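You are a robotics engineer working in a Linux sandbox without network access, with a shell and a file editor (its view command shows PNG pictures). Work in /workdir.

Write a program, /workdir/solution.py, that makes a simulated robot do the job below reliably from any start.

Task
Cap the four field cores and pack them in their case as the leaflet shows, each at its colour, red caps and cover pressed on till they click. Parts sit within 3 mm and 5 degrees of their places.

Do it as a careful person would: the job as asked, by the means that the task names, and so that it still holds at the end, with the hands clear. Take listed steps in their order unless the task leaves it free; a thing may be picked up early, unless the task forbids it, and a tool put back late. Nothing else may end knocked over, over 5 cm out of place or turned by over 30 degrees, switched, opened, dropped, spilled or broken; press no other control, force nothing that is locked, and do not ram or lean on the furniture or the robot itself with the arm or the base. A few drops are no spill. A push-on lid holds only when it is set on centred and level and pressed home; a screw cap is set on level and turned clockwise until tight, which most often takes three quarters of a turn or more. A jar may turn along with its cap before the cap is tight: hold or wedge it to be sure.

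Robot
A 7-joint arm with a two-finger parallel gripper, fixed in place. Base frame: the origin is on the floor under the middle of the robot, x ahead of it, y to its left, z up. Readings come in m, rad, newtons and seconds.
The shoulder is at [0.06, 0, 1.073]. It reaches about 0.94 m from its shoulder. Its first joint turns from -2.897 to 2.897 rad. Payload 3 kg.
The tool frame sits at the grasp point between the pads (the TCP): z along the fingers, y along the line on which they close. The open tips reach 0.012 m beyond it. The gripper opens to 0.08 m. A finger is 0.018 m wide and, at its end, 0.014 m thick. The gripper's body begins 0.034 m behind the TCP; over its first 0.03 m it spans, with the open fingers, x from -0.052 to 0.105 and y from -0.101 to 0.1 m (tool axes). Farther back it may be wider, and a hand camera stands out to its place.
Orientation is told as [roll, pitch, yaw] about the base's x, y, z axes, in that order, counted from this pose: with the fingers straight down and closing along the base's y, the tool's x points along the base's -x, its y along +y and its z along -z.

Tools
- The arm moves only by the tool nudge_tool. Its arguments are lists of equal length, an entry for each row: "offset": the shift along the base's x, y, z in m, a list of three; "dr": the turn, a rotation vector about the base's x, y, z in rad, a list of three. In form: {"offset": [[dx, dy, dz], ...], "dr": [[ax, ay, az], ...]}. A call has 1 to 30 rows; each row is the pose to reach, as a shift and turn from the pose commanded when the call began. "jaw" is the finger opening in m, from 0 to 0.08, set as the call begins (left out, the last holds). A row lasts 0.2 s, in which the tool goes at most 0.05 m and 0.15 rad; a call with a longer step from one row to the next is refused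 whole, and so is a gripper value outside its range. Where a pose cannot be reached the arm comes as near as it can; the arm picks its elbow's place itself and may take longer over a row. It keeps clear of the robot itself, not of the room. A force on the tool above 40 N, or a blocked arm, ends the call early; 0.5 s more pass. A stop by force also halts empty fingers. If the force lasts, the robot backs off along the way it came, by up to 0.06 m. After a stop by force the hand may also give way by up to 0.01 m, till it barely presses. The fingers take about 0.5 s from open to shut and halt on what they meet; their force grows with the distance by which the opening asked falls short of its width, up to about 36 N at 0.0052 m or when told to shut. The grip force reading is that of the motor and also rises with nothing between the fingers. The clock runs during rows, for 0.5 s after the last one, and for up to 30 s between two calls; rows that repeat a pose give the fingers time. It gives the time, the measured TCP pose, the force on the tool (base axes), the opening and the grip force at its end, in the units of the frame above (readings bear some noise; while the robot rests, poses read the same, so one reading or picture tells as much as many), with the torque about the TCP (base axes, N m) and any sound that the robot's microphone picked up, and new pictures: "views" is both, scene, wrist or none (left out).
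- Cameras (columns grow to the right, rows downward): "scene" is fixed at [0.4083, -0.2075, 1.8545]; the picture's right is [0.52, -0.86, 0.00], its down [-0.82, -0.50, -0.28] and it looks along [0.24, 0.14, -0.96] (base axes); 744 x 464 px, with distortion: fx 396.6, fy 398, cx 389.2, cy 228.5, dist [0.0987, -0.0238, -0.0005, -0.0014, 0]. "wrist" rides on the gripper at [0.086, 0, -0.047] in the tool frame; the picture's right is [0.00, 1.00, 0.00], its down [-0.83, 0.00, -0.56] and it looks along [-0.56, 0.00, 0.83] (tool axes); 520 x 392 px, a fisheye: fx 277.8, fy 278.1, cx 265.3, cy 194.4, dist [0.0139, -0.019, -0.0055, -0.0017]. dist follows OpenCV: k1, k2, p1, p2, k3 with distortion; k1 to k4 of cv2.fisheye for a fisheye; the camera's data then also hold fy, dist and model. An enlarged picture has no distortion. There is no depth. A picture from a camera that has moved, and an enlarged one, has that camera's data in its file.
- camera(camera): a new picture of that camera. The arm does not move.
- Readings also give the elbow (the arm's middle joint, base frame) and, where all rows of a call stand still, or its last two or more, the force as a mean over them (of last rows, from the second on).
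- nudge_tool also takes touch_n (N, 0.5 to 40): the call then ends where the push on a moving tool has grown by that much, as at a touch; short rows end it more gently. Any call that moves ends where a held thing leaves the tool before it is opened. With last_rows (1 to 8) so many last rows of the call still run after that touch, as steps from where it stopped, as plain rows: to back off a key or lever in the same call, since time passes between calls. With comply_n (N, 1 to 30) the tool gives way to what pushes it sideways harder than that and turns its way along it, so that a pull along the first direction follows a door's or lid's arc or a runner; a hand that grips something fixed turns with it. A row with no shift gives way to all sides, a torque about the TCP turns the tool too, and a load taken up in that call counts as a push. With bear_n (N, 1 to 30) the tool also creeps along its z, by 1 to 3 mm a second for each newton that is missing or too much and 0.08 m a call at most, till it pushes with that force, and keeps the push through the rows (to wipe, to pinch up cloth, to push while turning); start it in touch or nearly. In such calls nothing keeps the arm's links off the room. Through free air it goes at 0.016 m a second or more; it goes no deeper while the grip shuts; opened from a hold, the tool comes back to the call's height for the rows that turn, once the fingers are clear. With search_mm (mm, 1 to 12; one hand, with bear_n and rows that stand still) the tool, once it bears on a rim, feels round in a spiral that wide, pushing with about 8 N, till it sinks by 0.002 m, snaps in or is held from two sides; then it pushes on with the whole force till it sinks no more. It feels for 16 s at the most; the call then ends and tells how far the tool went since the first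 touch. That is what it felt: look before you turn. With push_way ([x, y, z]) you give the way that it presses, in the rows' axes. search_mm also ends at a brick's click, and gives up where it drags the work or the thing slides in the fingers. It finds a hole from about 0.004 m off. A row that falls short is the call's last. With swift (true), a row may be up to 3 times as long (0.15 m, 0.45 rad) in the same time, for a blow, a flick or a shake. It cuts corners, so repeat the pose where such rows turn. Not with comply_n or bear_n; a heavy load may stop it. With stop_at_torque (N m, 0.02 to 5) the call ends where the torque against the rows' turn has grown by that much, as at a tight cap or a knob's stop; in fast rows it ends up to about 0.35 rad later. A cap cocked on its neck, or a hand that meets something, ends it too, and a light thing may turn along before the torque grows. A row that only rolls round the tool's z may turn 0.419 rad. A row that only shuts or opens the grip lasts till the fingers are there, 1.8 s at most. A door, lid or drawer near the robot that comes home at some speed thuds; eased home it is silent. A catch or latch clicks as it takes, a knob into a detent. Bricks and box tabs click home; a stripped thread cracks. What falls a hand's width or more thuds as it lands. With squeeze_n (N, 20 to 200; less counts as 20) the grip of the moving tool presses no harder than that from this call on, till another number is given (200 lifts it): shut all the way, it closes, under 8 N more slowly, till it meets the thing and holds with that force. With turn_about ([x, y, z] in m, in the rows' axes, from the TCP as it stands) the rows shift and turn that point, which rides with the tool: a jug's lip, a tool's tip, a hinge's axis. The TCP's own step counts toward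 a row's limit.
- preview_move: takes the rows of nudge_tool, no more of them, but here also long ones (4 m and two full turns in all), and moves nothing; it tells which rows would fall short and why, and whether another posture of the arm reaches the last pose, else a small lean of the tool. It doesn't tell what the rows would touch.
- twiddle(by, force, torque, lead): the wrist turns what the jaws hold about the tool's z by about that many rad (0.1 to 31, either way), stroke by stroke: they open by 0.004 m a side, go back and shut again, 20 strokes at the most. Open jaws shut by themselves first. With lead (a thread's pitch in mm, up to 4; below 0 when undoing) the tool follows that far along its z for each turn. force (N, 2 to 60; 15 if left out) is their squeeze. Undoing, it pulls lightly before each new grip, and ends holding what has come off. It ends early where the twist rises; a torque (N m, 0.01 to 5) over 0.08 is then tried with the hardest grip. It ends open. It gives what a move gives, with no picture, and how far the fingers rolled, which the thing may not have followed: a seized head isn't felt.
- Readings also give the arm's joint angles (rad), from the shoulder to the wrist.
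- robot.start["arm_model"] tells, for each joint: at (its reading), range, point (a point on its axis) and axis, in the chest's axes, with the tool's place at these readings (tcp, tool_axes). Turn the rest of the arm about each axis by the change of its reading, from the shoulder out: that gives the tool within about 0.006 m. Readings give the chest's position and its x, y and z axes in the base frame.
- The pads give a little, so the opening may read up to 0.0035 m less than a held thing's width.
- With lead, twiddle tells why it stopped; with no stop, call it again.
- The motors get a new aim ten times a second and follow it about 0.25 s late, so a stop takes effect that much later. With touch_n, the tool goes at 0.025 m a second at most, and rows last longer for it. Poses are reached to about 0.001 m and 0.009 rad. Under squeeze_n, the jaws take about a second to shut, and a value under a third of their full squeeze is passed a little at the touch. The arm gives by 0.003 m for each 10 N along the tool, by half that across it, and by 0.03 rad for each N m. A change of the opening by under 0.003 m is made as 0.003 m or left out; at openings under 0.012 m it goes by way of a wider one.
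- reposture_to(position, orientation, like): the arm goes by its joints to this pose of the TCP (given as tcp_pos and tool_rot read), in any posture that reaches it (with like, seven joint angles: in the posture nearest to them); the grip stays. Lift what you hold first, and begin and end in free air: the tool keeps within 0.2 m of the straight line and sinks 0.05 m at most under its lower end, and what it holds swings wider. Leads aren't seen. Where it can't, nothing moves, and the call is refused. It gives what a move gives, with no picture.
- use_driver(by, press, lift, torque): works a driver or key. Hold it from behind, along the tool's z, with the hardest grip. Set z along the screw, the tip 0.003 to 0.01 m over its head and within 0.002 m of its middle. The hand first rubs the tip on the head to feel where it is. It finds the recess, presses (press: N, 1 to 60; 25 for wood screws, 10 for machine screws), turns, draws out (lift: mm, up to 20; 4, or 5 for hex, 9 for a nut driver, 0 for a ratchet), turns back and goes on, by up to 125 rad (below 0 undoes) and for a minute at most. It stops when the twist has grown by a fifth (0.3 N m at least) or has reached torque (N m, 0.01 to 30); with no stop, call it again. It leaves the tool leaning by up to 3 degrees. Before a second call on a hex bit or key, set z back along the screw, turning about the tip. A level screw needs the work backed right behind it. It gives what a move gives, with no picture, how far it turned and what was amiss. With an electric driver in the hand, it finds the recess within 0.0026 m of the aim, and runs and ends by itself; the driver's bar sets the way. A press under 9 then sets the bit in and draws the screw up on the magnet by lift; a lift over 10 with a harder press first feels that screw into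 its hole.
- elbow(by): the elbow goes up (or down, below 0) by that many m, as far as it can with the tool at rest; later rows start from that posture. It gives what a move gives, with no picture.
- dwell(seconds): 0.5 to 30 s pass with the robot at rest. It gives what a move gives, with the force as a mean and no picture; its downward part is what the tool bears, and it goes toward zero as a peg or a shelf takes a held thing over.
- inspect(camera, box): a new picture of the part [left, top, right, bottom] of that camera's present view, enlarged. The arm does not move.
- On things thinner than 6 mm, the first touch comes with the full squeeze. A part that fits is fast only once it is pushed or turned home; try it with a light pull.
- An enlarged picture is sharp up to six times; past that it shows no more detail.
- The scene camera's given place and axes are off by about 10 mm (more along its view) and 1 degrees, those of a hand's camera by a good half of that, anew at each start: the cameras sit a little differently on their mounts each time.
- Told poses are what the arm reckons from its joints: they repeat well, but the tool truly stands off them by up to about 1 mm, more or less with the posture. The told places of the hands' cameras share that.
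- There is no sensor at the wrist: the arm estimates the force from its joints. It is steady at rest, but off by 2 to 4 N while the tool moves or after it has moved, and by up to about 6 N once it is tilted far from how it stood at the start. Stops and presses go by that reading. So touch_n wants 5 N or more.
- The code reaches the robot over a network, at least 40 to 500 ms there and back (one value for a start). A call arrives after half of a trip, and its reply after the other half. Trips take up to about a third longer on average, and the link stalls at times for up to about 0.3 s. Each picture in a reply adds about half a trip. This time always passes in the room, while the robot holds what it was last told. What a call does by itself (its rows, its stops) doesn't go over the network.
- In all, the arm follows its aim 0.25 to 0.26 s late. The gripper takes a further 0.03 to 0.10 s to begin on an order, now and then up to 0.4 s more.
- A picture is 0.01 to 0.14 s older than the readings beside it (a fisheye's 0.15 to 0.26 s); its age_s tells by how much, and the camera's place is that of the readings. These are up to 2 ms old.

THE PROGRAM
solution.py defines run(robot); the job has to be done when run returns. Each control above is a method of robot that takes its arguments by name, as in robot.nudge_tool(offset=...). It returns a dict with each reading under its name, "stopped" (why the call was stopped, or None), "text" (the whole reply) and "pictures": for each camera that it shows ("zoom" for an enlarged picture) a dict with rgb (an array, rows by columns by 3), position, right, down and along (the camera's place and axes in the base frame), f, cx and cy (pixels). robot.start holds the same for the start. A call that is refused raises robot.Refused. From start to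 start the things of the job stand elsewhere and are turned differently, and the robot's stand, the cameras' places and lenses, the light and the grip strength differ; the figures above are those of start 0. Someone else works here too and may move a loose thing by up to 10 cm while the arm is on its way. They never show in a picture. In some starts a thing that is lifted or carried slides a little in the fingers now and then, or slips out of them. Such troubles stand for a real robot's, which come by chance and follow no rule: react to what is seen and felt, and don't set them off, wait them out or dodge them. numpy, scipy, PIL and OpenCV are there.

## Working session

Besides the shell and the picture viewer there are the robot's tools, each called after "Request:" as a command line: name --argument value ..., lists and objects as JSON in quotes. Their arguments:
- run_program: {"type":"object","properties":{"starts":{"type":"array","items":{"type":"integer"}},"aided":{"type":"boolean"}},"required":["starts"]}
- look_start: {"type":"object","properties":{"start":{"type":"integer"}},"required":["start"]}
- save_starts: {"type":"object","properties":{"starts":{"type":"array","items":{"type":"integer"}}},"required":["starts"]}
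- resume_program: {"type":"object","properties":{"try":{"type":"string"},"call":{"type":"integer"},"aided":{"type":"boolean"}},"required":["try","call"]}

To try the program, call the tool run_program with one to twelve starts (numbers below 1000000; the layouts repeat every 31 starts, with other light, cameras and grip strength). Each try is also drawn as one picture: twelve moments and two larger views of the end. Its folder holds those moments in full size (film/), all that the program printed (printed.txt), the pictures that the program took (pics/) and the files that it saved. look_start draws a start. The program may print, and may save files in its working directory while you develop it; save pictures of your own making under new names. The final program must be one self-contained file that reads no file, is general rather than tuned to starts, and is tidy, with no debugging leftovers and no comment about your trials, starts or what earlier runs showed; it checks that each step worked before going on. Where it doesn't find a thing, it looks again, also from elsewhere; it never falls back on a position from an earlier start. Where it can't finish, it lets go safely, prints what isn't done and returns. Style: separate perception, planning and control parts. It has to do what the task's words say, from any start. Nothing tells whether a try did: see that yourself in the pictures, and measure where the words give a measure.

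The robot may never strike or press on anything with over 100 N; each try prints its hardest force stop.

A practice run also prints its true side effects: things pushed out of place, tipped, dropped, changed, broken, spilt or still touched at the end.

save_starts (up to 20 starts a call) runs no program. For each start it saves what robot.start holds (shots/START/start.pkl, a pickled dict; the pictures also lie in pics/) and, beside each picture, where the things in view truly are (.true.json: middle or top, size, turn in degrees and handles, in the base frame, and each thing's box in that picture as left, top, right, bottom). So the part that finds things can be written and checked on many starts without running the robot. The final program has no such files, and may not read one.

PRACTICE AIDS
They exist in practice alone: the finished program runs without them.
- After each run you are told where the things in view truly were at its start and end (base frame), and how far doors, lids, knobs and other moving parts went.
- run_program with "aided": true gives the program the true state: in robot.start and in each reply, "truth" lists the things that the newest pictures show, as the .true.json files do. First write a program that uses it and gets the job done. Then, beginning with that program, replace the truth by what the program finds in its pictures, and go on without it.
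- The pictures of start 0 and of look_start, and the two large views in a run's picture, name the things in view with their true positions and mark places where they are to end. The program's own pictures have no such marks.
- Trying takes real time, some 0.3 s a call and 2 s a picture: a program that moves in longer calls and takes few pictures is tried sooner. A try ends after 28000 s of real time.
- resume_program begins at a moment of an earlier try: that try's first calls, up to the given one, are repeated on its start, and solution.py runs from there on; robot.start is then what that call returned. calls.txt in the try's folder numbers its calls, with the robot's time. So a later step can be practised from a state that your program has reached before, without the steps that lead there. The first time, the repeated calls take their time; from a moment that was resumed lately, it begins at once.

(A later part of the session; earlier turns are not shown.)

```bash
cd /workdir; cat src/g_stance.py src/h_plan.py
```

```text
# ======================================================================================
# Planning: stances of the hand
# A stance is (x, y, z, lean about x, lean about y, yaw). Its yaw is not wrapped, so that
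# the straight way between two stances never passes the end of the last joint.
# ======================================================================================

def make_stance(p, yaw, pitch=0.0):
    """A stance; with a pitch above zero the fingers point toward the camera's side."""
    p, yaw, pitch = np.asarray(p, float), np.asarray(yaw, float), np.asarray(pitch, float)
    columns = np.broadcast_arrays(p[..., 0], p[..., 1], p[..., 2],
                                  -pitch * np.sin(yaw), pitch * np.cos(yaw), yaw)
    return np.stack(columns, -1)


def shifted(stance, shift):
    return stance + np.concatenate([shift, np.zeros_like(shift)], -1)


def hand_pose(stance):
    lean = stance[..., 3:] * (1, 1, 0)
    return Pose(stance[..., :3], turn(lean) @ turn(stance[..., 5:] * Z) @ DOWN)


def stance_of(hand, near_yaw):
    lean = swing(-Z, hand.axes[:, 2])
    yaw = Pose(hand.p, turn(-lean) @ hand.axes @ DOWN).yaw
    return np.array([*hand.p, *lean[:2], near_yaw + wrap(yaw - near_yaw)])


def lean_of(stance):
    return np.hypot(stance[..., 3], stance[..., 4])


def bearing_of(p):
    return np.arctan2(p[..., 1] - SHOULDER[1], p[..., 0] - SHOULDER[0])


def range_of(p):
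    return np.hypot(p[..., 0] - SHOULDER[0], p[..., 1] - SHOULDER[1])


def slack(stance):
    """How much farther the arm could stretch at a stance; far below zero past the last joint."""
    hand = hand_pose(stance)
    along = hand.axes[..., 2]
    to_flange = hand.p - WRIST_DROP * along - SHOULDER
    axial = (to_flange * along).sum(-1)
    across = np.sqrt(np.maximum((to_flange ** 2).sum(-1) - axial ** 2, 0))
    roll = stance[..., 5] - bearing_of(hand.p)
    usable = (roll >= ROLL_RANGE[0]) & (roll <= ROLL_RANGE[1]) & (range_of(hand.p) > 0.27)
    return np.where(usable, UPPER_ARM + FOREARM - np.hypot(axial, across - WRIST_OFFSET), -1.0)


def wrist_of(stance):
    """With the elbow up: where the arm's wrist is, and the angles of the last three joints."""
    hand = hand_pose(stance)
    along = hand.axes[..., 2]
    flange = hand.p - WRIST_DROP * along
    beside = heading(bearing_of(flange))
    for _ in range(6):
        wrist = flange - WRIST_OFFSET * beside
        span, outward = np.linalg.norm(wrist - SHOULDER, axis=-1), heading(bearing_of(wrist))
        inner = np.arccos(np.minimum((span ** 2 + FOREARM ** 2 - UPPER_ARM ** 2) / (2 * span * FOREARM), 1))
        dip = inner + FOREARM_SKEW - np.arcsin((wrist - SHOULDER)[..., 2] / span)
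        forearm = np.cos(dip)[..., None] * outward - np.sin(dip)[..., None] * Z
        hinge = unit(np.cross(forearm, along))
        beside = np.cross(along, hinge)
    swivel = np.arccos((hinge * np.cross(Z, outward)).sum(-1).clip(-1, 1))
    bend = np.arccos((forearm * along).sum(-1))
    roll = np.arctan2(-(hand.axes[..., 0] * hinge).sum(-1), (hand.axes[..., 1] * hinge).sum(-1))
    rough = stance[..., 5] - bearing_of(hand.p)
    return wrist, swivel, bend, rough + wrap(roll - rough)


def viewing_stance(target, yaw, distance, pitch=0.0):
    """The stance from which the hand camera looks straight at a point."""
    axes = hand_pose(make_stance(np.zeros(3), yaw, pitch)).axes
    return make_stance(target - axes @ (CAMERA_AT + distance * CAMERA_ALONG), yaw, pitch)


def with_yaw_in_range(stance):
    """The same pose, with its yaw as near as can be to the middle of the last joint's range."""
    middle = bearing_of(stance) + np.mean(ROLL_RANGE)
    return np.concatenate([stance[..., :5], (middle + wrap(stance[..., 5] - middle))[..., None]], -1)


def within_reach(stance, margin=0.01):
    """A stance, brought toward the arm's middle range till the arm reaches it."""
    stance = with_yaw_in_range(stance)
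    bearing = bearing_of(stance)
    stance[5] = bearing + np.clip(stance[5] - bearing, ROLL_RANGE[0] + 0.01, ROLL_RANGE[1] - 0.01)
    ways = shifted(stance, np.linspace(0, 1, 40)[:, None] * (0.5 - range_of(stance)) * heading(bearing))
    return ways[(slack(ways) > margin).argmax()]


# ======================================================================================
# Planning: room for the hand, grasps, places and routes
# ======================================================================================

TIGHT = 0.005       # less room than this round the hand is avoided where that can be done


@functools.lru_cache(maxsize=None)
def hand_skin(jaw):
    """Points on the hand, in the tool frame; denser toward the finger tips."""
    return np.concatenate([box_points(low, high, 0.006 - 0.13 * min(high[2], 0))
                           for low, high in (*finger_boxes(jaw), *HAND_BOXES)])


def room(stances, points, bodies, table, enough=0.02):
    """For each stance, the least distance of the points to the bodies, and to the table for
    those behind the fingers; far below zero where the arm does not reach."""
    least = np.full(len(stances), -1.0)
    reached = slack(stances) > 0.002
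    if reached.any():
        cloud = hand_pose(stances[reached]).out(points)
        distance = np.where(points[:, 2] < -0.035, cloud[..., 2] - table, enough)
        low, high = cloud.min((0, 1)) - enough, cloud.max((0, 1)) + enough
        for body in bodies:
            corners = body.skin(1)
            if (corners.max(0) > low).all() and (corners.min(0) < high).all():
                near = cloud[..., 2] < corners[:, 2].max() + enough
                distance[near] = np.minimum(distance[near], body.distance(cloud[near]))
        least[reached] = np.minimum(distance.min(1), enough)
    return least


def opening(kind, margin):
    return min(JAW_OPEN, 2 * kind.radius + 2 * margin)


def best_of(stances, rooms, cost, what):
    """The stance with the most room, less its cost."""
    best = np.argmax(rooms - cost)
    note("best", what, stances[best], rooms[best]) #D
    if rooms[best] < -0.002:
        raise Setback(f"there is no room to {what}")
    return stances[best]


def near_joint_end(stances):
    roll = stances[:, 5] - bearing_of(stances)
    return (roll < ROLL_RANGE[0] + 0.15) | (roll > ROLL_RANGE[1] - 0.15)


def seating_cost(scene, stances):
    """At a seat the camera likes to look along the row, and always from the same end."""
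    return 0.002 * (abs(wrap(stances[:, 5] - scene.case.yaw - np.pi)) + near_joint_end(stances))


@dataclass
class Grasp:
    stance: np.ndarray
    room: float
    direct: bool        # whether the part can go to its seat in this grasp
    rest: Pose = None   # for a fallen part, how it can be set down in this grasp


def grasp_yaws(part):
    return part.pose.yaw + (np.array([0, np.pi]) if part.kind is COVER else spread(np.pi, np.pi / 36)[1:])


def upright_grasp(scene, part, bodies, seat, yaw_now):
    """The best grasp from straight above. A core has to end with its label to the front, so the
    room at its seat counts as well."""
    kind, lift = part.kind, (part.kind.grip - part.kind.half) * Z
    stances = with_yaw_in_range(make_stance(part.pose.p + lift, grasp_yaws(part)))
    rooms, direct = room(stances, hand_skin(opening(kind, 0.008)), bodies, scene.table), seat is not None
    cost = 0.002 * abs(stances[:, 5] - yaw_now) + 0.004 * near_joint_end(stances)
    if direct and kind is CORE:
        ends = with_yaw_in_range(make_stance(seat.p + lift, stances[:, 5] + seat.yaw - part.pose.yaw))
        both = np.minimum(rooms, room(ends, hand_skin(opening(kind, 0.004)), bodies, scene.table))
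        direct = both.max() > 0.002
        if direct:
            rooms, cost = np.minimum(both, 0.008), 0.2 * cost + seating_cost(scene, ends)
    best = np.argmax(rooms - cost)
    return Grasp(stances[best], rooms[best], direct)


def leaning_grasp(scene, part, bodies, yaw_now):
    """The best grasp of a far part: the hand leans outward about the closing line, and with
    more strain also a little across it, and stays a little short of the part's middle."""
    kind = part.kind
    yaw, pitch, strain = grid(grasp_yaws(part), np.arange(0, 0.75, 0.05), (0, 0.5, 1)).T
    ahead, aside = heading(yaw), heading(yaw + np.pi / 2)
    outward = heading(bearing_of(part.pose.p))
    along, across = (np.clip(3 * axis @ outward, -1, 1)[:, None] for axis in (ahead, aside))
    lean = pitch[:, None] * np.sign(along) * ahead + strain[:, None] * across * aside * (0.1 if kind is FOOT else 0.05)
    short = strain[:, None] * (0.008 * along * ahead + 0.005 * across * aside)
    stances = with_yaw_in_range(np.column_stack([(part.pose.p - short) * (X + Y), np.cross(lean, Z)[:, :2], yaw]))
    tips = grid((-0.0095, 0.0095), np.array([-1, 1]) * (opening(kind, 0.011) / 2 + 0.014), [FINGER_TIP])
    gap = 0.0025 if kind is FOOT else kind.grip - FINGER_TIP
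    stances[:, 2] = part.pose.p[2] - kind.half + gap - hand_pose(stances).out(tips)[..., 2].min(1)
    cost = (0.02 * pitch + 0.005 * strain - 0.4 * np.minimum(slack(stances), 0.01)
            + 0.001 * abs(stances[:, 5] - yaw_now) + 0.004 * near_joint_end(stances))
    rooms = room(stances, hand_skin(opening(kind, 0.011)), bodies, scene.table)
    best = np.argmax(np.minimum(rooms, 0.012) - cost * (rooms > TIGHT) + (rooms > TIGHT))
    return Grasp(stances[best], rooms[best], False)


def plan_grasp(scene, part, seat, yaw_now, ignored=None):
    bodies = scene.bodies(part, ignored)
    if part.fallen:
        return fallen_grasp(scene, part, bodies)
    grasp = upright_grasp(scene, part, bodies, seat, yaw_now)
    if grasp.room < TIGHT:
        leaning = leaning_grasp(scene, part, bodies, yaw_now)
        grasp = leaning if leaning.room > grasp.room + 0.003 else grasp
    note("grasp", part.kind.name, grasp.stance, grasp.room, grasp.direct) #D
    return grasp


def side_rest(kind, held):
    """How a held round part lies on its side with the hand over it."""
    return Pose(kind.radius * Z, turn(swing(unit(-held.axes[2] * (X + Y) + 1e-6 * X), Z)))


def room_at_rest(kind, held, rest):
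    """The room between the table and the hand while that sets a part down."""
    points = hand_skin(opening(kind, 0.004))
    return ((rest @ held.inverse()).out(points)[:, 2] + 0.005 * (points[:, 2] > -0.03)).min()


def fallen_holds(part):
    """The ways to hold a fallen part: the hand's pose in its frame, how the part can then be set
    down, and the cost. The hand leans about the closing line so far that it can stand the part
    up; where that cannot be done in one go, the part goes onto its side or to a free spot first."""
    kind = part.kind
    holds = grid(spread(np.pi, np.pi / 36)[1:], spread(0.005, 0.005), (0, 0.002, 0.004))
    for pitch, ahead, back in np.zeros((1, 3)) if kind is COVER else holds:
        axes = turn(pitch * Y) @ DOWN
        hand = Pose((kind.grip - kind.half) * np.cos(pitch) * Z + axes @ (ahead, 0, -back), axes)
        rests = [Pose(kind.half * Z)]
        if part.pose.tilt > (1.2 if kind is CORE else 1.75):
            rests.append(side_rest(kind, hand.inverse()))
        if part.pose.tilt > 1.75:
            rests.append(turned_over(rests[0]))
        for rest in rests:
            spare = room_at_rest(kind, hand.inverse(), rest)
            if spare > 0.006:
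                yield hand, rest, (0.6 * (abs(ahead) + back) + 0.003 * abs(np.sin(pitch))
                                   + 0.015 * rest.tilt - min(spare, 0.012))
                break


def fallen_grasp(scene, part, bodies):
    """The best grasp of a fallen part, with the closing line about level."""
    kind, options = part.kind, []
    yaws = np.array([0, np.pi]) if kind is COVER else spread(np.pi, np.pi / 18)[1:]
    for hand, rest, cost in fallen_holds(part):
        hands = part.pose @ Pose.level(np.zeros(3), yaws) @ hand
        fitting = (hands.axes[:, 2, 2] < -0.45) & (abs(hands.axes[:, 2, 1]) < (0.8 if kind is COVER else 0.25))
        options += [(stance_of(hands[i], 0.0), rest @ Pose.level(np.zeros(3), -yaws[i]), cost)
                    for i in np.flatnonzero(fitting)]
    if not options:
        raise Setback(f"a {kind.name} lies so that it cannot be taken")
    stances, rests, costs = zip(*options)
    stances, points = with_yaw_in_range(np.array(stances)), hand_skin(opening(kind, 0.008))
    rooms = np.min([room(way, points, bodies, scene.table, 0.012) for way in (stances, backed_off(stances))], 0)
    tips = hand_pose(stances).out(points[points[:, 2] > 0])[..., 2].min(1) - scene.table
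    rooms = np.where(wrist_copes(scene, stances), np.minimum(rooms, 3 * tips), -1)
    best = np.argmax(2 * np.minimum(rooms, 0.006) - costs - 0.004 * lean_of(stances) + (rooms > 0))
    note("pickup", kind.name, stances[best], rooms[best], costs[best], rests[best].tilt) #D
    return Grasp(stances[best], rooms[best], kind is COVER, rests[best])


def backed_off(stance):
    return shifted(stance, -0.045 * hand_pose(stance).axes[..., 2])


def wrist_copes(scene, stances):
    """Whether, with a leaning hand, the wrist keeps off the things and within its joints' range."""
    wrist, swivel, bend, roll = wrist_of(stances)
    free = np.min([wrist[:, 2] - scene.table - 0.03, *[body.distance(wrist) for body in scene.bodies()]], 0)
    return (lean_of(stances) < 0.1) | ((free > 0.11) & (swivel < 1.5) & (bend > 0.15) & (bend < 2.7)
                                       & (roll > ROLL_RANGE[0]) & (roll < ROLL_RANGE[1]))


def find_blocker(scene, part, yaw_now):
    """The loose thing that keeps the hand from a part, and the space that it has to leave."""
    others = sorted((other for other in scene.loose if other is not part and not other.fallen),
                    key=lambda other: other.bodies()[0].distance(part.pose.p))
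    for other in others[:3]:
        grasp = plan_grasp(scene, part, None, yaw_now, other)
        if grasp.room > 2 * TIGHT:
            hand = hand_pose(grasp.stance)
            return other, [box(hand, *corners) for corners in (*HAND_BOXES, *finger_boxes(JAW_OPEN))]
    return None, []


def stance_for(held, pose, near_yaw):
    """The stance that brings a held part to a pose."""
    return stance_of(pose @ held.inverse(), near_yaw)


def placements(scene, kind, held, poses):
    """The stances that bring a held part to each of some poses, and the room just over each."""
    stances = with_yaw_in_range(np.array([stance_for(held, poses[i], 0.0) for i in range(len(poses.p))]))
    return stances, room(shifted(stances, 0.004 * Z), hand_skin(opening(kind, 0.004)), scene.bodies(), scene.table)


def plan_seating(scene, kind, held, seat):
    """The stance in which to seat a held part."""
    yaws = {CORE: [0.0], COVER: [0.0, np.pi]}.get(kind, spread(np.pi, np.pi / 24)[1:])
    stances, rooms = placements(scene, kind, held, seat.moved(grid([0], [0], [0], [0], [0], yaws)))
    return best_of(stances, np.minimum(rooms, 0.008), seating_cost(scene, stances), f"seat a {kind.name}")


def can_be_stood_up(scene, poses):
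    """For poses of a lying part, whether the hand can come at it leaning toward its top."""
    top = poses.axes[:, :, 2] + 0.01 * poses.axes[:, :, 0]
    yaws = np.arctan2(-top[:, 1], -top[:, 0])
    stances = with_yaw_in_range(make_stance(poses.p + 0.01 * Z, yaws, -0.6))
    return (wrist_copes(scene, stances) & (wrist_of(stances)[1] < 1) & ~near_joint_end(stances)
            & (room(stances, hand_skin(JAW_OPEN), scene.bodies(), -np.inf) > 0.01))


def plan_parking(scene, kind, held, stance, rest=None, keep_out=()):
    """The stance in which to set a held part on a free spot of the table, in easy reach."""
    pose, rest = hand_pose(stance) @ held, rest or Pose(kind.half * Z)
    spots = grid(pose.p[0] + spread(0.36, 0.015), pose.p[1] + spread(0.36, 0.015), [scene.table])
    spots = spots[(range_of(spots) < (0.81 if kind is COVER else 0.77)) & (range_of(spots) > 0.4)]
    spots = spots[scene.over_table(spots) > -0.005]
    skin = np.concatenate([body.skin(0.025) for body in bodies_of(kind, Pose.level(kind.half * Z, pose.yaw))])
    free = np.min([body.distance(spots[:, None] + skin).min(1) for body in (*scene.bodies(), *keep_out)], 0)
    merit = 6 * np.minimum(free, 0.035) - np.linalg.norm(spots - pose.p, axis=1)
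    yaws = pose.yaw + (np.zeros(1) if kind is COVER else spread(np.pi, np.pi / 12)[1:])
    for spot in spots[free > 0.008][np.argsort(-merit[free > 0.008])[:200]]:
        poses = Pose.level(np.tile(spot, (len(yaws), 1)), yaws) @ rest
        stances, rooms = placements(scene, kind, held, poses)
        fitting = (rooms > 0.006) & wrist_copes(scene, stances)
        if rest.tilt > 1:
            fitting &= can_be_stood_up(scene, poses)
        if fitting.any():
            cost = 0.01 * wrist_of(stances)[1] * lean_of(stances) + 0.003 * abs(stances[:, 5] - stance[5])
            return best_of(stances, np.where(fitting, rooms, -1), cost, "park")
    raise Setback(f"there is no room to set down a {kind.name}")


def plan_side_view(scene, point, bearing, height=0.16):
    """A stance from which the camera looks at a point from about this bearing and height."""
    around, askew, height = grid(spread(0.9, 0.15), spread(0.6, 0.2), height + np.array([0, 0.04, 0.1])).T
    yaw = bearing + around + askew + np.pi
    camera = point + height[:, None] * (0.82 * heading(bearing + around) + Z)
    stances = with_yaw_in_range(make_stance(camera - CAMERA_AT @ np.swapaxes(turn(yaw[:, None] * Z) @ DOWN, 1, 2), yaw))
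    cost = 0.01 * around ** 2 + 0.005 * askew ** 2 + 0.05 * height
    return best_of(stances, room(stances, hand_skin(JAW_OPEN), scene.bodies(), scene.table), cost, "look")


def survey_stances(case, round_number):
    """Stances that show the whole table; each round looks from a little elsewhere."""
    shift, askew = ((0, 0), (-0.1, 0.7), (0.06, -0.7))[round_number % 3]
    return [within_reach(viewing_stance(case.out([x, y + shift, 0]), case.yaw + np.pi / 2 + yaw + askew, 0.43, 0.27))
            for x, y, yaw in ((-0.36, 0.04, 0.2), (0, 0.14, 0), (0.36, 0.04, -0.2))]


def label_stances(case):
    """Stances from which the camera sees the fronts of the seated cores, two at a time."""
    return [within_reach(viewing_stance(case.out([x, -CORE.radius, 0.02]), case.yaw + np.pi / 2, 0.19))
            for x in (WELLS[:2].mean(), WELLS[2:].mean())]


def stance_at_seat(scene, kind, pose, askew=0.0):
    """The stance in which the fingers hold a seated part from the front and the back."""
    stances = with_yaw_in_range(make_stance(pose.p + (kind.grip - kind.half) * Z,
                                            scene.case.yaw + askew + np.array([0, np.pi])))
    return stances[np.argmax(np.minimum(slack(stances), 0.005) - 0.2 * seating_cost(scene, stances))]


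def calibration_stances(case):
    """Stances round the case that differ in place, distance, yaw and pitch."""
    return [within_reach(viewing_stance(case.out([x, y, 0]), case.yaw + np.pi / 2 + yaw, distance, pitch))
            for x, y, yaw, distance, pitch in ((0.04, 0, -1.2, 0.27, 0), (-0.1, 0, 0, 0.27, 0),
                                               (0.1, 0, 0, 0.25, 0.2), (-0.03, 0, 1.57, 0.2, 0),
                                               (0, 0.02, 1.57, 0.3, 0.3), (0, 0, 3.0, 0.27, 0.3))]


def search_stances(start):
    """High stances from which to look for the case, nearest first."""
    bearings = sorted(spread(2.2, 0.55), key=lambda b: abs(b - bearing_of(start)) + 0.6 * abs(b))
    return [make_stance(SHOULDER + 0.45 * heading(np.float64(b)) + 0.08 * Z, b, 0.15) for b in bearings]


def plan_detour(scene, kind, start, goal):
    """Up to two stances by which a carried part keeps over the bare table as long as it can."""
    step, low = 0.02, np.minimum(start, goal)[:2] - 0.2
    xs, ys = (np.arange(a, b, step) for a, b in zip(low, np.maximum(start, goal) + 0.2))
    places = grid(xs, ys, [scene.table + 0.01])
    bare = np.min([body.distance(places) for body in scene.bodies()], 0) > kind.radius + 0.005
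    bare &= (scene.over_table(places) > -0.04) & (range_of(places) > 0.33)
    ways = np.array([start[:2], goal[:2], *places[bare & (range_of(places) < 0.75), :2]])
    exposed = np.zeros((len(ways), len(ways)))
    for t in np.linspace(0, 1, 30):
        column, row = np.moveaxis(np.round(((1 - t) * ways[:, None] + t * ways - low) / step).astype(int), -1, 0)
        exposed += ~bare[column * len(ys) + row] / 30
    length = np.linalg.norm(ways[:, None] - ways, axis=2)
    cost = length * (1 + 8 * exposed) + 0.04 * (length > 0)
    total = cost[0][:, None] + cost + cost[1]
    chosen = [0, *[i for i in dict.fromkeys(np.unravel_index(total.argmin(), total.shape)) if i > 1], 1]
    shares = np.cumsum(length[chosen[:-1], chosen[1:]])
    vias = []
    for i, share in zip(chosen[1:-1], shares / (shares[-1] + 1e-9)):
        via = np.array([*ways[i], scene.table, *(start + share * (goal - start))[3:]])
        via[5] += bearing_of(via) - (1 - share) * bearing_of(start) - share * bearing_of(goal)
        vias.append(via)
    return vias


def plan_leg(scene, start, goal, points):
    """The corners of the lowest level way with room all along, if need be bent toward the robot.
    It is never so low that it would meet a core unseen."""
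    bodies, best = scene.bodies(), (-np.inf, None)
    lowest = max(start[2], goal[2])
    for height, bend in grid(lowest + np.arange(0, max(1.1 - lowest, 0.01), 0.01), (0, 0.1)):
        a, b = (within_reach(shifted(end, (height - end[2]) * Z), 0.0) for end in (start, goal))
        middle = (a + b) / 2
        corners = [a, shifted(middle, -bend * heading(bearing_of(middle))), b] if bend else [a, b]
        way = np.concatenate([np.linspace(p, q, 2 + int(np.linalg.norm((q - p) * (1, 1, 1, 0.1, 0.1, 0.1)) / 0.02))
                              for p, q in zip(corners, corners[1:])])
        least = min(room(way, points, bodies, scene.table).min(),
                    hand_pose(a).out(points)[:, 2].min() - scene.table - 0.04)
        if least > best[0] + 1e-4:
            best = (least, corners)
        if least > 0.018:
            break
    note("route", best[0], best[1][0][2], len(best[1])) #D
    return best[1]


def plan_route(scene, start, goal, kind, held):
    """The corners of a way up, across and down, for the hand and the part that it may hold."""
    points, ends = hand_skin(JAW_OPEN), [start, goal]
    if kind:
        points = np.concatenate([points, *[body.skin() for body in bodies_of(kind, held)]])
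    if kind and kind is not COVER:
        ends[1:1] = plan_detour(scene, kind, start, goal)
    return [corner for a, b in zip(ends, ends[1:]) for corner in plan_leg(scene, a, b, points)] + [goal]
```

```bash
cd /workdir; cat src/m_arm.py; sed -n 1,250p src/p_job.py
```

```text
# ======================================================================================
# Control
# ======================================================================================

class Arm:
    """Moves the hand, takes its pictures and keeps its last readings. Rows count from the
    commanded stance, the aim, which is steadier than the measured one."""
    ASTRAY = np.array([0.0015] * 3 + [0.012] * 3)
    ELBOW_PLAY = 0.45   # of the third joint
    GIVE = 0.00035      # by how much the arm yields to each newton along the tool

    def __init__(self, robot):
        self.robot = robot
        self.mount = np.zeros(6)
        self.snaps = 0
        self.take_readings(robot.start, 0.0)
        self.aim = self.stance

    def take_readings(self, reply, near_yaw):
        roll, pitch, yaw = reply["tool_rot"]
        self.hand = Pose(np.array(reply["tcp_pos"], float),
                         turn(yaw * Z) @ turn(pitch * Y) @ turn(roll * X) @ DOWN)
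        self.stance = stance_of(self.hand, near_yaw)
        self.told = dict(position=list(reply["tcp_pos"]), orientation=[roll, pitch, yaw])
        self.joints = list(reply["joint angles"])
        self.width = reply["width"]
        self.force = np.array(reply.get("mean force") or reply["wrist_force"], float)
        self.listen(reply)

    def listen(self, reply):
        self.snaps += any(word in str(reply.get("heard")) for word in ("snap", "click"))

    def send(self, stances, **options):
        """One call through these stances. True if the hand got through them all."""
        hands, start = hand_pose(np.asarray(stances)), hand_pose(self.aim)
        reply = self.robot.nudge_tool(
            offset=(hands.p - start.p).tolist(),
            dr=[turn_vector(axes @ start.axes.T).tolist() for axes in hands.axes], **options)
        self.take_readings(reply, (self.aim[5] + stances[-1][5]) / 2)
        miss = self.stance - stances[-1]
        self.aim = stances[-1] + miss * np.where(abs(miss) > self.ASTRAY, 1, 0.15)
        fell_short = "out of reach" in reply["text"] and (abs(miss) > 4 * self.ASTRAY).any()
        return not reply["stopped"] and not fell_short

    def go(self, goal, step=0.045, **options):
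        """Go straight to a stance, easing in and out. True unless something stopped the hand."""
        change = goal - self.aim
        rows = int(np.ceil(1.5 * max(np.linalg.norm(change[:3]) / step,
                                     (abs(change[5]) + np.hypot(*change[3:5])) / 0.14, 0.1)))
        t = np.minimum(np.arange(1, rows + 2) / rows, 1)
        way = self.aim + (t * t * (3 - 2 * t))[:, None] * change
        size = 30 if abs(change[5]) < 2.7 else 20
        return all(self.send(part, **options) for part in np.array_split(way, -(-len(way) // size)))

    def straighten(self):
        """Bring the elbow back over the line to the hand, once it has wandered to the side.
        Close in, where raising it does not do that, the arm takes a new posture."""
        with contextlib.suppress(self.robot.Refused):
            if abs(self.joints[2]) > self.ELBOW_PLAY:
                self.take_readings(self.robot.elbow(by=0.2), self.aim[5])
            if abs(self.joints[2]) > self.ELBOW_PLAY:
                bearing, (_, shoulder, _, elbow, _, wrist, _) = bearing_of(self.aim), self.joints
                like = np.array([bearing, shoulder, 0, elbow, 0, wrist, bearing - self.aim[5]])
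                reply = self.robot.reposture_to(**self.told, like=like.tolist())
                self.aim = self.stance
                self.take_readings(reply, self.aim[5])

    def rise(self, height, step=0.025, **options):
        return self.go(shifted(self.aim, height * Z), step, **options)

    def feel_toward(self, goal, step, force):
        """Go slowly to a stance. True if the hand got there without a touch."""
        rows = int(np.ceil(np.linalg.norm((goal - self.aim)[:3]) / step)) + 1
        way = np.linspace(self.aim, goal, rows + 1)[1:]
        return all(self.send(part, touch_n=force) for part in np.array_split(way, -(-rows // 30)))

    def set_jaw(self, jaw, **options):
        self.send([self.aim] * 4, jaw=float(jaw), **options)

    def bear(self, force, rows, **options):
        """Press straight down with a force."""
        self.send([self.aim] * rows, bear_n=force, push_way=[0, 0, -1], **options)

    def ease_off(self):
        """Rise till the hand barely presses."""
        if self.force[2] > 4:
            self.rise(self.GIVE * self.force[2])

    def look(self, window=None):
        """A picture from the hand camera, whole or a window enlarged, with the hand masked."""
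        if window is None:
            reply = self.robot.camera(camera="wrist")
        else:
            reply = self.robot.inspect(camera="wrist", box=list(window))
        self.listen(reply)
        view = View(reply["pictures"]["wrist" if window is None else "zoom"], self.mount)
        view.clear = view.without([box(self.hand, np.subtract(low, 0.001), np.add(high, 0.001))
                                   for low, high in (*finger_boxes(self.width), HAND_BOXES[0])])
        return view


# ======================================================================================
# The job
# ======================================================================================

NEAR_WINDOW, WIDE_WINDOW = (115, 90, 415, 390), (100, 35, 430, 365)
HOVER = 0.022       # height of a part over its rim while it is measured
SHORTFALL = {FOOT: 0.002, CORE: 0.002, CAP: 0.0027, COVER: 0.004}    # more means it is on its rim
ATTEMPTS = 12


class Packer:
    """Joins perception, planning and control into the steps of the leaflet."""

    def __init__(self, robot):
        self.arm = Arm(robot)
        self.scene = None
        self.kind = None        # the sort of the part in the hand
        self.held = None        # and its pose in the tool frame
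        self.direct = False     # whether it can go to its seat as it is held
        self.rest = None        # how it is to be set down, if it had fallen
        self.snaps = 0          # clicks that had been heard when it was taken
        self.fallen = None      # a part that is astray, as it was last known
        self.surveys = 0
        self.attempts = ATTEMPTS
        self.doubts = []
        self.unread = []

    # Getting to know the table

    def search_case(self):
        arm = self.arm
        arm.rise(max(1.12 - arm.stance[2], 0))
        for stance in search_stances(arm.stance):
            arm.go(stance)
            case = find_case(arm.look())
            if case:
                arm.go(survey_stances(case, 0)[1])
                view = arm.look()
                case = find_case(view)
            if case:
                return case, view
        raise Stuck("the case is nowhere to be seen")

    def set_up(self):
        """Find the case, learn how the camera sits on the hand, and find the parts."""
        arm = self.arm
        for _ in range(3):
            case, first = self.search_case()
            views = [first]
            for stance in (*survey_stances(case, 0)[::2], *calibration_stances(case)):
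                arm.go(stance)
                views.append(arm.look())
            try:
                fit = calibrate(views, case)
                break
            except Setback as setback:
                print(f"Looking again: {setback}.")
        else:
            raise Stuck("the case could not be measured")
        note("calibrated", fit.pose.p, fit.pose.yaw, fit.mount, fit.support) #D
        arm.mount = fit.mount
        self.scene = Scene(fit.pose, *read_case(views, fit.pose))
        for view in views:
            self.scene.update(view)

    def held_bodies(self):
        return bodies_of(self.kind, self.arm.hand @ self.held) if self.kind else []

    def observe(self, stance, but=None):
        self.travel(stance)
        self.arm.straighten()
        view = self.arm.look()
        view.clear = view.without(self.held_bodies())
        self.scene.update(view, but)
        return view

    def find_case_again(self):
        scene = self.scene
        for turn_number in range(3):
            view = self.observe(survey_stances(scene.case, turn_number)[1])
            case = find_case(view, [scene.case.p[2]], scene.stacks)
            if case:
                scene.case, scene.case_lost = Pose.level([*case.p[:2], scene.case.p[2]], case.yaw), False
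                scene.update(view)
                return
        raise Setback("the case is not to be seen")

    def survey(self):
        self.surveys += 1
        for stance in survey_stances(self.scene.case, self.surveys):
            self.observe(stance)

    # Moving

    def holds(self):
        return abs(self.arm.width - 2 * self.kind.radius) < 0.0045

    def check_grip(self):
        if self.kind and not self.holds():
            self.fallen, self.kind = Part(self.kind, self.arm.hand @ self.held), None
            self.arm.set_jaw(JAW_OPEN)
            raise Setback(f"a {self.fallen.kind.name} slipped out of the fingers")

    def travel(self, goal):
        arm = self.arm
        for corner in plan_route(self.scene, arm.aim, goal, self.kind, self.held):
            if (abs(corner - arm.aim) > arm.ASTRAY).any():
                arrived = arm.go(corner, step=0.035 if self.kind else 0.045)
                self.check_grip()
                if not arrived:
                    raise Setback("the hand was stopped on its way")

    # Taking a part

    def choose(self, kind, well):
        """The part for a place: the nearest cap, or the core of the well's colour, once its
        label has been found."""
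        scene = self.scene
        for look in range(8):
            parts = sorted((part for part in scene.of_kind(kind) if part.misses < 2),
                           key=lambda part: range_of(part.pose.p))
            if kind is CORE:
                parts = [part for band in (scene.tags[well], None) for part in parts
                         if part.side.band(scene.grey) == band]
            if not parts:
                self.survey()
                continue
            if kind is not CORE:
                return parts[0]
            side = parts[0].side
            note("label", parts[0].pose.p, side.band(scene.grey), side.likeliest_label(), side.label_grain) #D
            if side.label_grain < 0.0015 + 0.0003 * look and side.band(scene.grey) is not None:
                return parts[0]
            self.observe(plan_side_view(scene, parts[0].pose.p, side.likeliest_label() + 1.3 * max(look - 3, 0)))
        self.fallen = Part(kind, scene.case)
        raise Setback(f"no fitting {kind.name} is to be seen")

    def grasp_for(self, part, seat):
        if part.kind is CORE and not part.fallen:
            part.pose = Pose.level(part.pose.p, part.side.likeliest_label() + np.pi / 2)
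        return plan_grasp(self.scene, part, seat, self.arm.stance[5])

    def approach(self, part, seat):
        """Come over a part, look at it once more, and give the grasp."""
        kind = part.kind
        height = 0.085 if kind is COVER else 2 * kind.half - kind.grip + 0.065
        self.observe(within_reach(shifted(self.grasp_for(part, seat).stance, height * Z), 0.003))
        if part.misses or part not in self.scene.loose:
            part.misses = 2
            raise Setback(f"a {kind.name} is not where it was")
        grasp = self.grasp_for(part, seat)
        if grasp.room < -0.002:
            raise Setback(f"there is no room to take a {kind.name}")
        over = shifted(grasp.stance, height * Z)
        if np.linalg.norm(over - self.arm.stance) > 0.02:
            self.travel(over)
        return grasp

    def make_room(self, part):
        """If a loose thing keeps the hand from a part, set that thing aside."""
        if self.grasp_for(part, None).room < TIGHT:
            other, keep_out = find_blocker(self.scene, part, self.arm.stance[5])
            if other:
                self.take(other, self.approach(other, None))
                self.park(keep_out)

    def take(self, part, grasp):
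        arm, kind = self.arm, part.kind
        arm.go(shifted(grasp.stance, 0.032 * Z), jaw=opening(kind, 0.008 if grasp.direct else 0.011))
        view = arm.look(NEAR_WINDOW)
        pose = measure_loose(view, part, view.hiders(self.scene.bodies(part), part.pose.p))
        if pose is None:
            self.scene.loose.remove(part)
            arm.rise(0.04, jaw=JAW_OPEN)
            raise Setback(f"a {kind.name} has moved")
        goal, part.pose = shifted(grasp.stance, pose.p - part.pose.p), pose
        if not arm.feel_toward(goal, 0.004, 7) and arm.stance[2] > goal[2] + 0.003:
            arm.rise(0.06, jaw=JAW_OPEN)
            raise Setback(f"the fingers met something over a {kind.name}")
        self.close_on(kind, pose)
        self.direct = grasp.direct
        self.scene.loose.remove(part)

    def close_on(self, kind, pose):
        arm = self.arm
        arm.set_jaw(0, squeeze_n=kind.squeeze)
        self.kind, self.held, self.rest = kind, arm.hand.inverse() @ pose, None
        self.snaps = arm.snaps
        note("took", self.held.p, arm.width) #D
        self.held.p[1] = 0
        if not self.holds():
            self.let_go()
            raise Setback(f"the fingers missed a {kind.name}")

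    def let_go(self):
        self.arm.ease_off()
        self.arm.set_jaw(opening(self.kind, 0.004))
        self.kind = None
        self.arm.rise(0.035)
        self.arm.rise(0.03, jaw=JAW_OPEN)
        self.snaps = self.arm.snaps

    def set_down(self, height):
        """Lower the held part by feel, at most by this height, and let it go."""
        arm, kind = self.arm, self.kind
        arm.feel_toward(shifted(arm.aim, -height * Z), 0.002, 5)
        self.check_grip()
        pose = arm.hand @ self.held
        self.let_go()
        if self.rest:
            self.fallen = Part(kind, pose)
        else:
            self.scene.stand(kind, pose)

    def park(self, keep_out=()):
        """Set the held part down on a free spot."""
        stance = plan_parking(self.scene, self.kind, self.held, self.arm.stance, self.rest, keep_out)
        height = 0.09 if self.scene.case_lost else 0.014
        self.travel(shifted(stance, height * Z))
        self.set_down(height + 0.002)

    def grip_seated(self, part, askew=0.0):
        """Take hold of a part that is in the case."""
        arm, kind, pose = self.arm, part.kind, self.scene.case @ part.pose
        stance = stance_at_seat(self.scene, kind, pose, askew)
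        self.travel(shifted(stance, 0.06 * Z))
        arm.go(shifted(stance, 0.03 * Z), jaw=opening(kind, 0.007))
        arm.feel_toward(shifted(stance, (kind is FOOT) * 0.003 * Z), 0.003, 7)
        self.close_on(kind, pose)

    # Recovering a fallen part

    def look_round(self, kind, point, bearings, height):
        """Pictures of a spot from several sides, with the known parts of one sort masked."""
        scene, views = self.scene, []
        for bearing in bearings:
            with contextlib.suppress(Setback):
                views.append(self.observe(plan_side_view(scene, point, bearing, height), but=kind))
        known = [part.pose for part in scene.of_kind(kind) if not part.misses]
        known += [scene.case @ part.pose for part in scene.seated if part.kind is kind]
        for view in views:
            view.clear = view.without([body for pose in known for body in bodies_of(kind, pose)])
        return views

    def locate(self, kind, pose):
        """The pose of a part that fell from a pose, or None. The search widens; what it finds
        far off is looked at again from near by."""
        scene = self.scene
        for distance in (0.05, 0.12, 0.05, 0.25, 0.05):
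            point = np.array([*pose.p[:2], scene.table + kind.half])
```

```bash
cd /workdir; sed -n 251,500p src/p_job.py
```

```text
            self.surveys += 1
            views = self.look_round(kind, point, self.surveys + np.array([0, 2.1, 4.2]), 0.13 + distance)
            found = find_fallen(views, kind, pose, distance, scene) if len(views) > 1 else None
            if found and distance == 0.05 and np.linalg.norm((found.p - point)[:2]) < 0.1:
                return found if kind is COVER else self.which_way_up(kind, found, views)
            pose = found or pose
        return None

    def which_way_up(self, kind, pose, views):
        lean = np.arctan2(pose.axes[1, 2], pose.axes[0, 2])
        for askew in (0, np.pi, 0.6, -0.6):
            if abs(sum(upright_votes(views, kind, pose))) < 1:
                views += self.look_round(kind, pose.p, [lean + askew], 0.15)
        return turned_over(pose) if sum(upright_votes(views, kind, pose)) < 0 else pose

    def recover(self, well):
        """Find the fallen part. Unless it stands on the table or fell home, pick it up."""
        scene, kind = self.scene, self.fallen.kind
        scene.loose = [part for part in scene.loose if not part.fallen]
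        pose = self.locate(kind, self.fallen.pose)
        self.fallen = None
        if pose is None or self.fell_home(kind, pose, well):
            return
        if pose.tilt < 0.09 and pose.p[2] < scene.table + kind.half + 0.003:
            return scene.stand(kind, pose)
        self.fallen = Part(kind, pose, fallen=True)
        scene.loose.append(self.fallen)
        self.pick_up(self.fallen)

    def fell_home(self, kind, pose, well):
        """Whether a fallen part sits as it should: a foot cap in any well, others after a click."""
        scene, place = self.scene, self.scene.case.into(pose.p)
        if kind is FOOT:
            well = int(abs(WELLS - place[0]).argmin())
        elif self.arm.snaps == self.snaps:
            return False
        if scene.at(kind, well) or pose.tilt > 0.2 or np.linalg.norm(place - home_of(kind, well)) > 0.005:
            return False
        yaw = pose.yaw - scene.case.yaw
        self.travel(shifted(stance_at_seat(scene, kind, scene.seat(kind, well)), 0.065 * Z))
        return self.sits_well(Part(kind, Pose.level(home_of(kind, well), yaw), well=well))

    def pick_up(self, part):
        """Take a fallen part, coming in along the fingers."""
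        arm, kind = self.arm, part.kind
        self.make_room(part)
        grasp = self.grasp_for(part, None)
        if grasp.room < -0.001:
            raise Setback(f"there is no room to pick up a {kind.name}")
        self.travel(backed_off(grasp.stance))
        arm.set_jaw(opening(kind, 0.008))
        if not arm.feel_toward(grasp.stance, 0.004, 7) and np.linalg.norm((arm.stance - grasp.stance)[:3]) > 0.004:
            arm.go(backed_off(grasp.stance), step=0.02)
            raise Setback(f"the fingers met something beside a {kind.name}")
        self.close_on(kind, part.pose)
        self.scene.loose.remove(part)
        self.direct, self.rest, self.fallen = grasp.direct, grasp.rest, None

    # Seating a part

    def align(self, well, yaw):
        """Measure the held part and the case in one picture till the part hangs just over its
        seat. Gives the seat."""
        arm, scene, kind = self.arm, self.scene, self.kind
        for _ in range(5):
            view = arm.look(NEAR_WINDOW)
            pose = measure_held(view, kind, arm.hand @ self.held, arm.hand)
            if pose is None or pose.tilt > 0.3:
                raise Setback(f"a {kind.name} sits badly in the fingers")
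            self.held = arm.hand.inverse() @ pose
            seat = scene.sight_seat(view, kind, well, yaw, self.held_bodies())
            if seat is None:
                scene.case_lost = True
                raise Setback("the case is not where it was")
            over = shifted(stance_for(self.held, seat, arm.stance[5]), (kind.rim - kind.seat + HOVER) * Z)
            change = over - arm.stance
            note("align", change) #D
            if np.linalg.norm(change[:3]) < 0.004 and np.linalg.norm(change[3:]) < 0.05:
                return seat
            arm.go(over, step=0.015)
            self.check_grip()
        raise Setback(f"a {kind.name} does not keep still in the fingers")

    def insert(self, seat, searching):
        """Lower the held part into its seat. False if it stays on the rim."""
        arm, kind = self.arm, self.kind
        home = stance_for(self.held, seat, arm.stance[5])
        arm.go(shifted(home, (kind.rim - kind.seat + 0.005) * Z), step=0.01)
        self.check_grip()
        lowest = max(home[2] - 0.001, self.scene.case.p[2] + FINGER_TIP + 0.0018)
        arm.feel_toward(shifted(home, (lowest - home[2]) * Z), 0.0015, 12)
        note("touch", (arm.stance - home), arm.force) #D
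        self.check_grip()
        if searching and arm.stance[2] > lowest + SHORTFALL[kind]:
            arm.bear(10, 5, search_mm=3)
            note("search", (arm.stance - home), arm.force) #D
            self.check_grip()
        return arm.stance[2] < lowest + SHORTFALL[kind]

    def press(self):
        """Press the held part till it has clicked."""
        arm = self.arm
        for force in (24, 29):
            arm.bear(force, 8)
            note("press", arm.stance, arm.force, arm.snaps - self.snaps) #D
            arm.ease_off()
            if arm.snaps > self.snaps:
                return True
        return False

    def sits_well(self, part):
        """Look at a part in its seat, if need be from two more sides, and note it as seated if it
        shows there."""
        arm, scene = self.arm, self.scene
        scene.seated.append(part)
        for askew in (0, 0.8, -1.6):
            if askew:
                self.travel(within_reach(arm.aim + askew * np.eye(6)[5]))
            view = arm.look(WIDE_WINDOW)
            if scene.sight_seated(view, part, scene.follow_case(view) or scene.case):
                return True
        scene.seated.remove(part)
        return False

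    def seat(self, well):
        arm, scene, kind = self.arm, self.scene, self.kind
        self.direct = False
        stance = plan_seating(scene, kind, self.held, scene.seat(kind, well))
        yaw = (hand_pose(stance) @ self.held).yaw - scene.case.yaw
        over = shifted(stance, (kind.rim - kind.seat + HOVER) * Z)
        self.travel(shifted(over, (kind is COVER) * (CAP.rim + 0.015 - HOVER) * Z))
        for attempt in range(4):
            if self.insert(self.align(well, yaw), attempt > 1) and (not kind.snaps or self.press()):
                break
            arm.rise(over[2] - arm.stance[2], step=0.01)
            self.check_grip()
        else:
            raise Setback(f"a {kind.name} does not go home")
        self.let_go()
        part = Part(kind, Pose.level(home_of(kind, well), yaw), well=well)
        if self.sits_well(part):
            return
        if kind.snaps:
            scene.seated.append(part)
            self.doubts.append(f"a {kind.name} clicked but does not show in its place")
        else:
            self.grip_seated(part)
            self.direct = True
            raise Setback(f"a {kind.name} does not sit well")

    # The steps of the job

    def install(self, kind, well):
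        """Fetch a part and put it in its place."""
        while not self.scene.at(kind, well):
            if self.kind and not self.direct:
                self.park()
            if self.scene.case_lost:
                self.find_case_again()
            if self.fallen:
                self.spend_attempt(f"a {self.fallen.kind.name} is astray")
                self.recover(well)
                continue
            if not self.kind:
                part = self.choose(kind, well)
                self.make_room(part)
                self.take(part, self.approach(part, self.scene.seat(kind, well)))
            if self.direct:
                self.seat(well)
            else:
                self.spend_attempt(f"a {kind.name} has to be taken anew")

    def face_labels(self):
        """Turn each core whose label does not face the front, by its red cap if that is on."""
        scene = self.scene
        errors = scene.label_errors([self.observe(stance) for stance in label_stances(scene.case)])
        self.unread = [well for well, error in errors.items() if error is None]
        wrong = {well: error for well, error in errors.items() if abs(error or 0) > LABEL_PLAY}
        for well, angle in wrong.items():
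            self.grip_seated(scene.at(CAP, well) or scene.at(CORE, well), angle / 2)
            self.arm.go(self.arm.aim - angle * np.eye(6)[5])
            self.let_go()
        if wrong:
            raise Setback("a label did not face the front")

    def measure_case(self):
        """Measure the case with the hand turned as it will be when it brings the cover."""
        scene = self.scene
        self.travel(shifted(stance_at_seat(scene, COVER, scene.seat(COVER, None)), 0.06 * Z))
        if not scene.follow_case(self.arm.look()):
            self.find_case_again()
            raise Setback("the case is not where it was")

    def spend_attempt(self, reason):
        note("SETBACK", reason) #D
        self.attempts -= 1
        if not self.attempts:
            raise Stuck(reason)

    def persist(self, step, *arguments):
        """Do a step, again and again if it meets with setbacks."""
        self.attempts = ATTEMPTS
        while True:
            try:
                return step(*arguments)
            except Setback as setback:
                self.spend_attempt(setback)
                print(f"Trying again: {setback}.")

    def steps(self):
        """The steps of the job, each with its name."""
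        def row(kind):
            return [(f"{kind.name} {well + 1}", self.install, kind, well) for well in (3, 2, 1, 0)]

        return [*row(FOOT), *row(CORE), ("label check", self.face_labels),
                *row(CAP), ("last label check", self.face_labels),
                ("case check", self.measure_case), ("cover", self.install, COVER, None)]

    def withdraw(self):
        """Let go safely of whatever is held, and take the hand clear."""
        for release in (self.park, lambda: self.set_down(self.arm.stance[2] - self.scene.table)):
            if self.kind:
                with contextlib.suppress(Setback):
                    release()
        self.arm.rise(max(1.0 - self.arm.stance[2], 0))


def run(robot):
    packer = Packer(robot)
    steps = packer.steps()
    try:
        packer.set_up()
        while steps:
            packer.persist(*steps[0][1:])
            steps.pop(0)
        print("The case is packed.", *[f"But {doubt}." for doubt in packer.doubts])
    except (Stuck, robot.Refused) as reason:
        print(f"Stopped: {reason}. Not done: {', '.join(step[0] for step in steps)}.")
    packer.withdraw()
```

```bash
cd /workdir/dev; cat runlog.py; cat tail.py; cat tail_drop.py; cat t49.py; ls ../runs | tail -20
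```

```text
from off import *
import sol,re
def loadrun(name,want=None):
    log=pickle.load(open(f'/workdir/runs/{name}/log.pkl','rb')); out={}
    for i,e in enumerate(log):
        if want is not None and i not in want: continue
        e['pic']['rgb']=cv2.imdecode(e['pic']['rgb'],-1); v=View(e['pic'],e['mount']); h=Pose(*e['hand'])
        v.clear=v.without([box(h,np.subtract(low,0.001),np.add(high,0.001)) for low,high in (*finger_boxes(e['width']),HAND_BOXES[0])])
        v.hand=h; v.n=e['n']; v.width=e['width']; out[i]=v
    return out
def pics_with(name,pat):
    """picture numbers whose following notes match"""
    out=[];cur=None
    for l in open(f'/workdir/runs/{name}/notes.txt'):
        m=re.match(r'#\d+ (camera|inspect) pic (\d+)',l)
        if m: cur=int(m[2])
        elif re.search(pat,l) and cur is not None and cur not in out: out.append(cur)
    return out
def label(img,t):
    img=img.copy(); cv2.putText(img,str(t),(4,16),0,0.55,(255,255,0),2); return img
def show(items,cols=3,size=None):
    ims=[]
    for name,idx in items:
        for i,v in loadrun(name,idx).items():
            im=v.rgb if size is None else cv2.resize(v.rgb,(size,size*v.rgb.shape[0]//v.rgb.shape[1]),interpolation=cv2.INTER_AREA)
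            ims.append(label(im,f'{name[-8:]} {i}'))
    save(ims,cols)
if __name__=='__main__':
    a=sys.argv[1:]; show([(n,[int(x) for x in i.split(',')]) for n,i in zip(a[2::2],a[3::2])],int(a[0]),int(a[1]) or None)
import pickle, time, traceback
_run = run
class Spy:
    def __init__(s, r): s.r = r; s.start = r.start; s.Refused = r.Refused; s.log = []; s.n = 0; s.last = r.start
    def __getattr__(s, k):
        def f(**kw):
            x = getattr(s.r, k)(**kw); s.n += 1
            if 'tcp_pos' in x: s.last = x
            opts = {a: b for a, b in kw.items() if a not in ('offset', 'dr', 'camera', 'push_way')}
            if k == 'nudge_tool':
                note(f"#{s.n} t{x['time']:.0f}", len(kw['offset']), opts, '->', x['tcp_pos'], np.round(x['tool_rot'], 3), 'w', x['width'], 'F', np.round(x['wrist_force'], 0), 'q', np.round(x['joint angles'], 2), x.get('heard') or '', x['stopped'] or '', x.get('out of reach, approached as far as the arm can') or '')
            elif k in ('elbow', 'reposture_to'):
                note(f"#{s.n}", k, '->', x['tcp_pos'], np.round(x['tool_rot'], 3), 'q', np.round(x['joint angles'], 2), x['stopped'] or '')
            else:
                note(f"#{s.n}", k, 'pic', len(s.log), x.get('heard') or '')
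            if x.get('pictures'):
                p = dict(list(x['pictures'].values())[0]); p['rgb'] = cv2.imencode('.png', p['rgb'])[1]
                s.log.append(dict(pic=p, hand=(ARMS[0].hand.p, ARMS[0].hand.axes), width=ARMS[0].width, mount=ARMS[0].mount, n=s.n, truth=x.get('truth')))
            return x
        return f
ARMS = []
_init = Arm.__init__
def _spy_init(self, robot): _init(self, robot); ARMS[:] = [self]
Arm.__init__ = _spy_init
def run(robot):
    spy = Spy(robot); t0 = time.process_time()
    try: _run(spy)
    except Exception: note(traceback.format_exc()); print(traceback.format_exc()[-600:])
    note('cpu', time.process_time() - t0)
    open('notes.txt', 'w').write('\n'.join(NOTES))
    pickle.dump(spy.log, open('log.pkl', 'wb'))

CHANCE = {FOOT: 0.3, CORE: 0.3, CAP: 0.3, COVER: 0.0}
NM = {FOOT: 'foot cap', CORE: 'field core', CAP: 'top cap', COVER: 'case cover'}
_travel, _seat, _recover = Packer.travel, Packer.seat, Packer.recover
S = dict(rng=None, on=False, done=set())
def seat_(self, well):
    if S['rng'] is None: S['rng'] = np.random.default_rng(int(self.arm.robot.start['pictures']['wrist']['rgb'].sum()))
    S['on'] = (self.kind, well) not in S['done'] and S['rng'].random() < CHANCE[self.kind]
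    S['done'].add((self.kind, well))
    return _seat(self, well)
def travel_(self, goal):
    if not S['on']: return _travel(self, goal)
    S['on'] = False; arm = self.arm
    C = [arm.aim] + plan_route(self.scene, arm.aim, goal, self.kind, self.held)
    W = [(i, p + t * (q - p), unit((q - p)[:3])) for i, (p, q) in enumerate(zip(C, C[1:])) for t in np.linspace(0, 1, 2 + int(np.linalg.norm((q - p)[:3]) / 0.005))]
    near = [w for w in W if self.scene.fixed_bodies()[0].distance(np.array([*w[1][:2], self.scene.table + 0.01])) < (0.05 if self.kind is COVER else 0.025)]
    i, at, d = near[S['rng'].integers(len(near))]
    for c in C[1:i + 1]: arm.go(c, step=0.035)
    arm.go(at, step=0.035)
    note('DROP', self.kind.name, at[:3]); S['at'] = np.round(self.scene.case.into(at[:3]) * 1000).astype(int)
    arm.send([shifted(arm.aim, d * (1, 1, 0) * 0.012)] * 3, jaw=0.08)
    self.check_grip()
def recover_(self, well):
    kind = self.fallen.kind; p = self.fallen.pose.p; n = len(self.arm.robot.log)
    try: _recover(self, well)
    finally:
        T = [t for t in self.arm.robot.log[min(n, len(self.arm.robot.log) - 1)]['truth'] or [] if t['name'] == NM[kind] and not any(np.linalg.norm(self.scene.case.out(q.pose.p) - t['centre']) < 0.005 and q.well != well for q in self.scene.seated)]
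        t = min(T, key=lambda t: np.linalg.norm(np.array(t['centre']) - p)) if T else None
        print('  ', kind.name, S.pop('at', ''), '->', t and (np.round(self.scene.case.into(np.array(t['centre'])) * 1000).astype(int).tolist(), t['tilt']), 'held' if self.kind else '')
Packer.travel, Packer.seat, Packer.recover = travel_, seat_, recover_
from t47 import *
def searches(name):
    """(kind, three picture numbers) of each search"""
    pics=[]
    for l in open(f'/workdir/runs/{name}/notes.txt'):
        m=re.match(r'#\d+ camera pic (\d+)',l)
        if m: pics.append(int(m[1]))
        for k in NAME:
            if l.startswith('fallen '+k.name): yield k,pics[-3:],np.array(re.findall(r'-?\d+\.\d*',l)[:3],float)
def case_of(name,kind,pics,p):
    log=pickle.load(open(f'/workdir/runs/{name}/log.pkl','rb')); V=list(loadrun(name,pics).values()); T=[]
    for i in pics: T+=[t for t in log[i]['truth'] if not any(t['name']==u['name'] and np.linalg.norm(np.subtract(t['centre'],u['centre']))<0.008 for u in T)]
    me=near(T,NAME[kind],p); sc=Scene(true_case([t for e in log[:pics[-1]+1][::-1] for t in e['truth'] if t['name']=='core case'][:1]),0,0)
    for t in T:
        for k in NAME:
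            if t['name']==NAME[k] and t is not me: sc.loose.append(Part(k,Pose.level(np.array(t['centre'])+(k is COVER)*0.04*Z,np.radians(t['yaw']))))
    for v in V: v.clear=v.without([b for q in sc.of_kind(kind) for b in q.bodies()])
    return V,me,sc
if __name__=='__main__':
  for a in sys.argv[1:]:
    name,idx=a.split(':'); S=list(searches(name))
    for j in map(int,idx.split(',')):
        kind,pics,p=S[j]; q={'024_start63':[0.34,0.23,0.765],'019_start63':[0.291,0.277,0.765]}.get(name,p) if kind is CORE else p
        V,me,sc=case_of(name,kind,pics,q); t0=time.time(); sol.NOTES.clear()
        f=find_fallen(V,kind,Pose(p),0.05 if np.linalg.norm(p-me['centre'])<0.08 else 0.12,sc)
        print(name,j,kind.name,'tilt',me['tilt'],f and (np.round(1000*(f.p-me['centre']),1),round(np.degrees(f.tilt))),sol.NOTES[-1].split(']',2)[-1],[n.split()[-1][:4] for n in sol.NOTES if n[:4]=='spot'],'%.0fs'%(time.time()-t0),flush=True)
018_start60
018_start61
019_start62
019_start63
019_start64
019_start65
019_start66
019_start67
019_start68
019_start69
020_start64
021_start64
022_start64
023_start64
024_start62
024_start63
024_start64
024_start66
024_start67
024_start69
```

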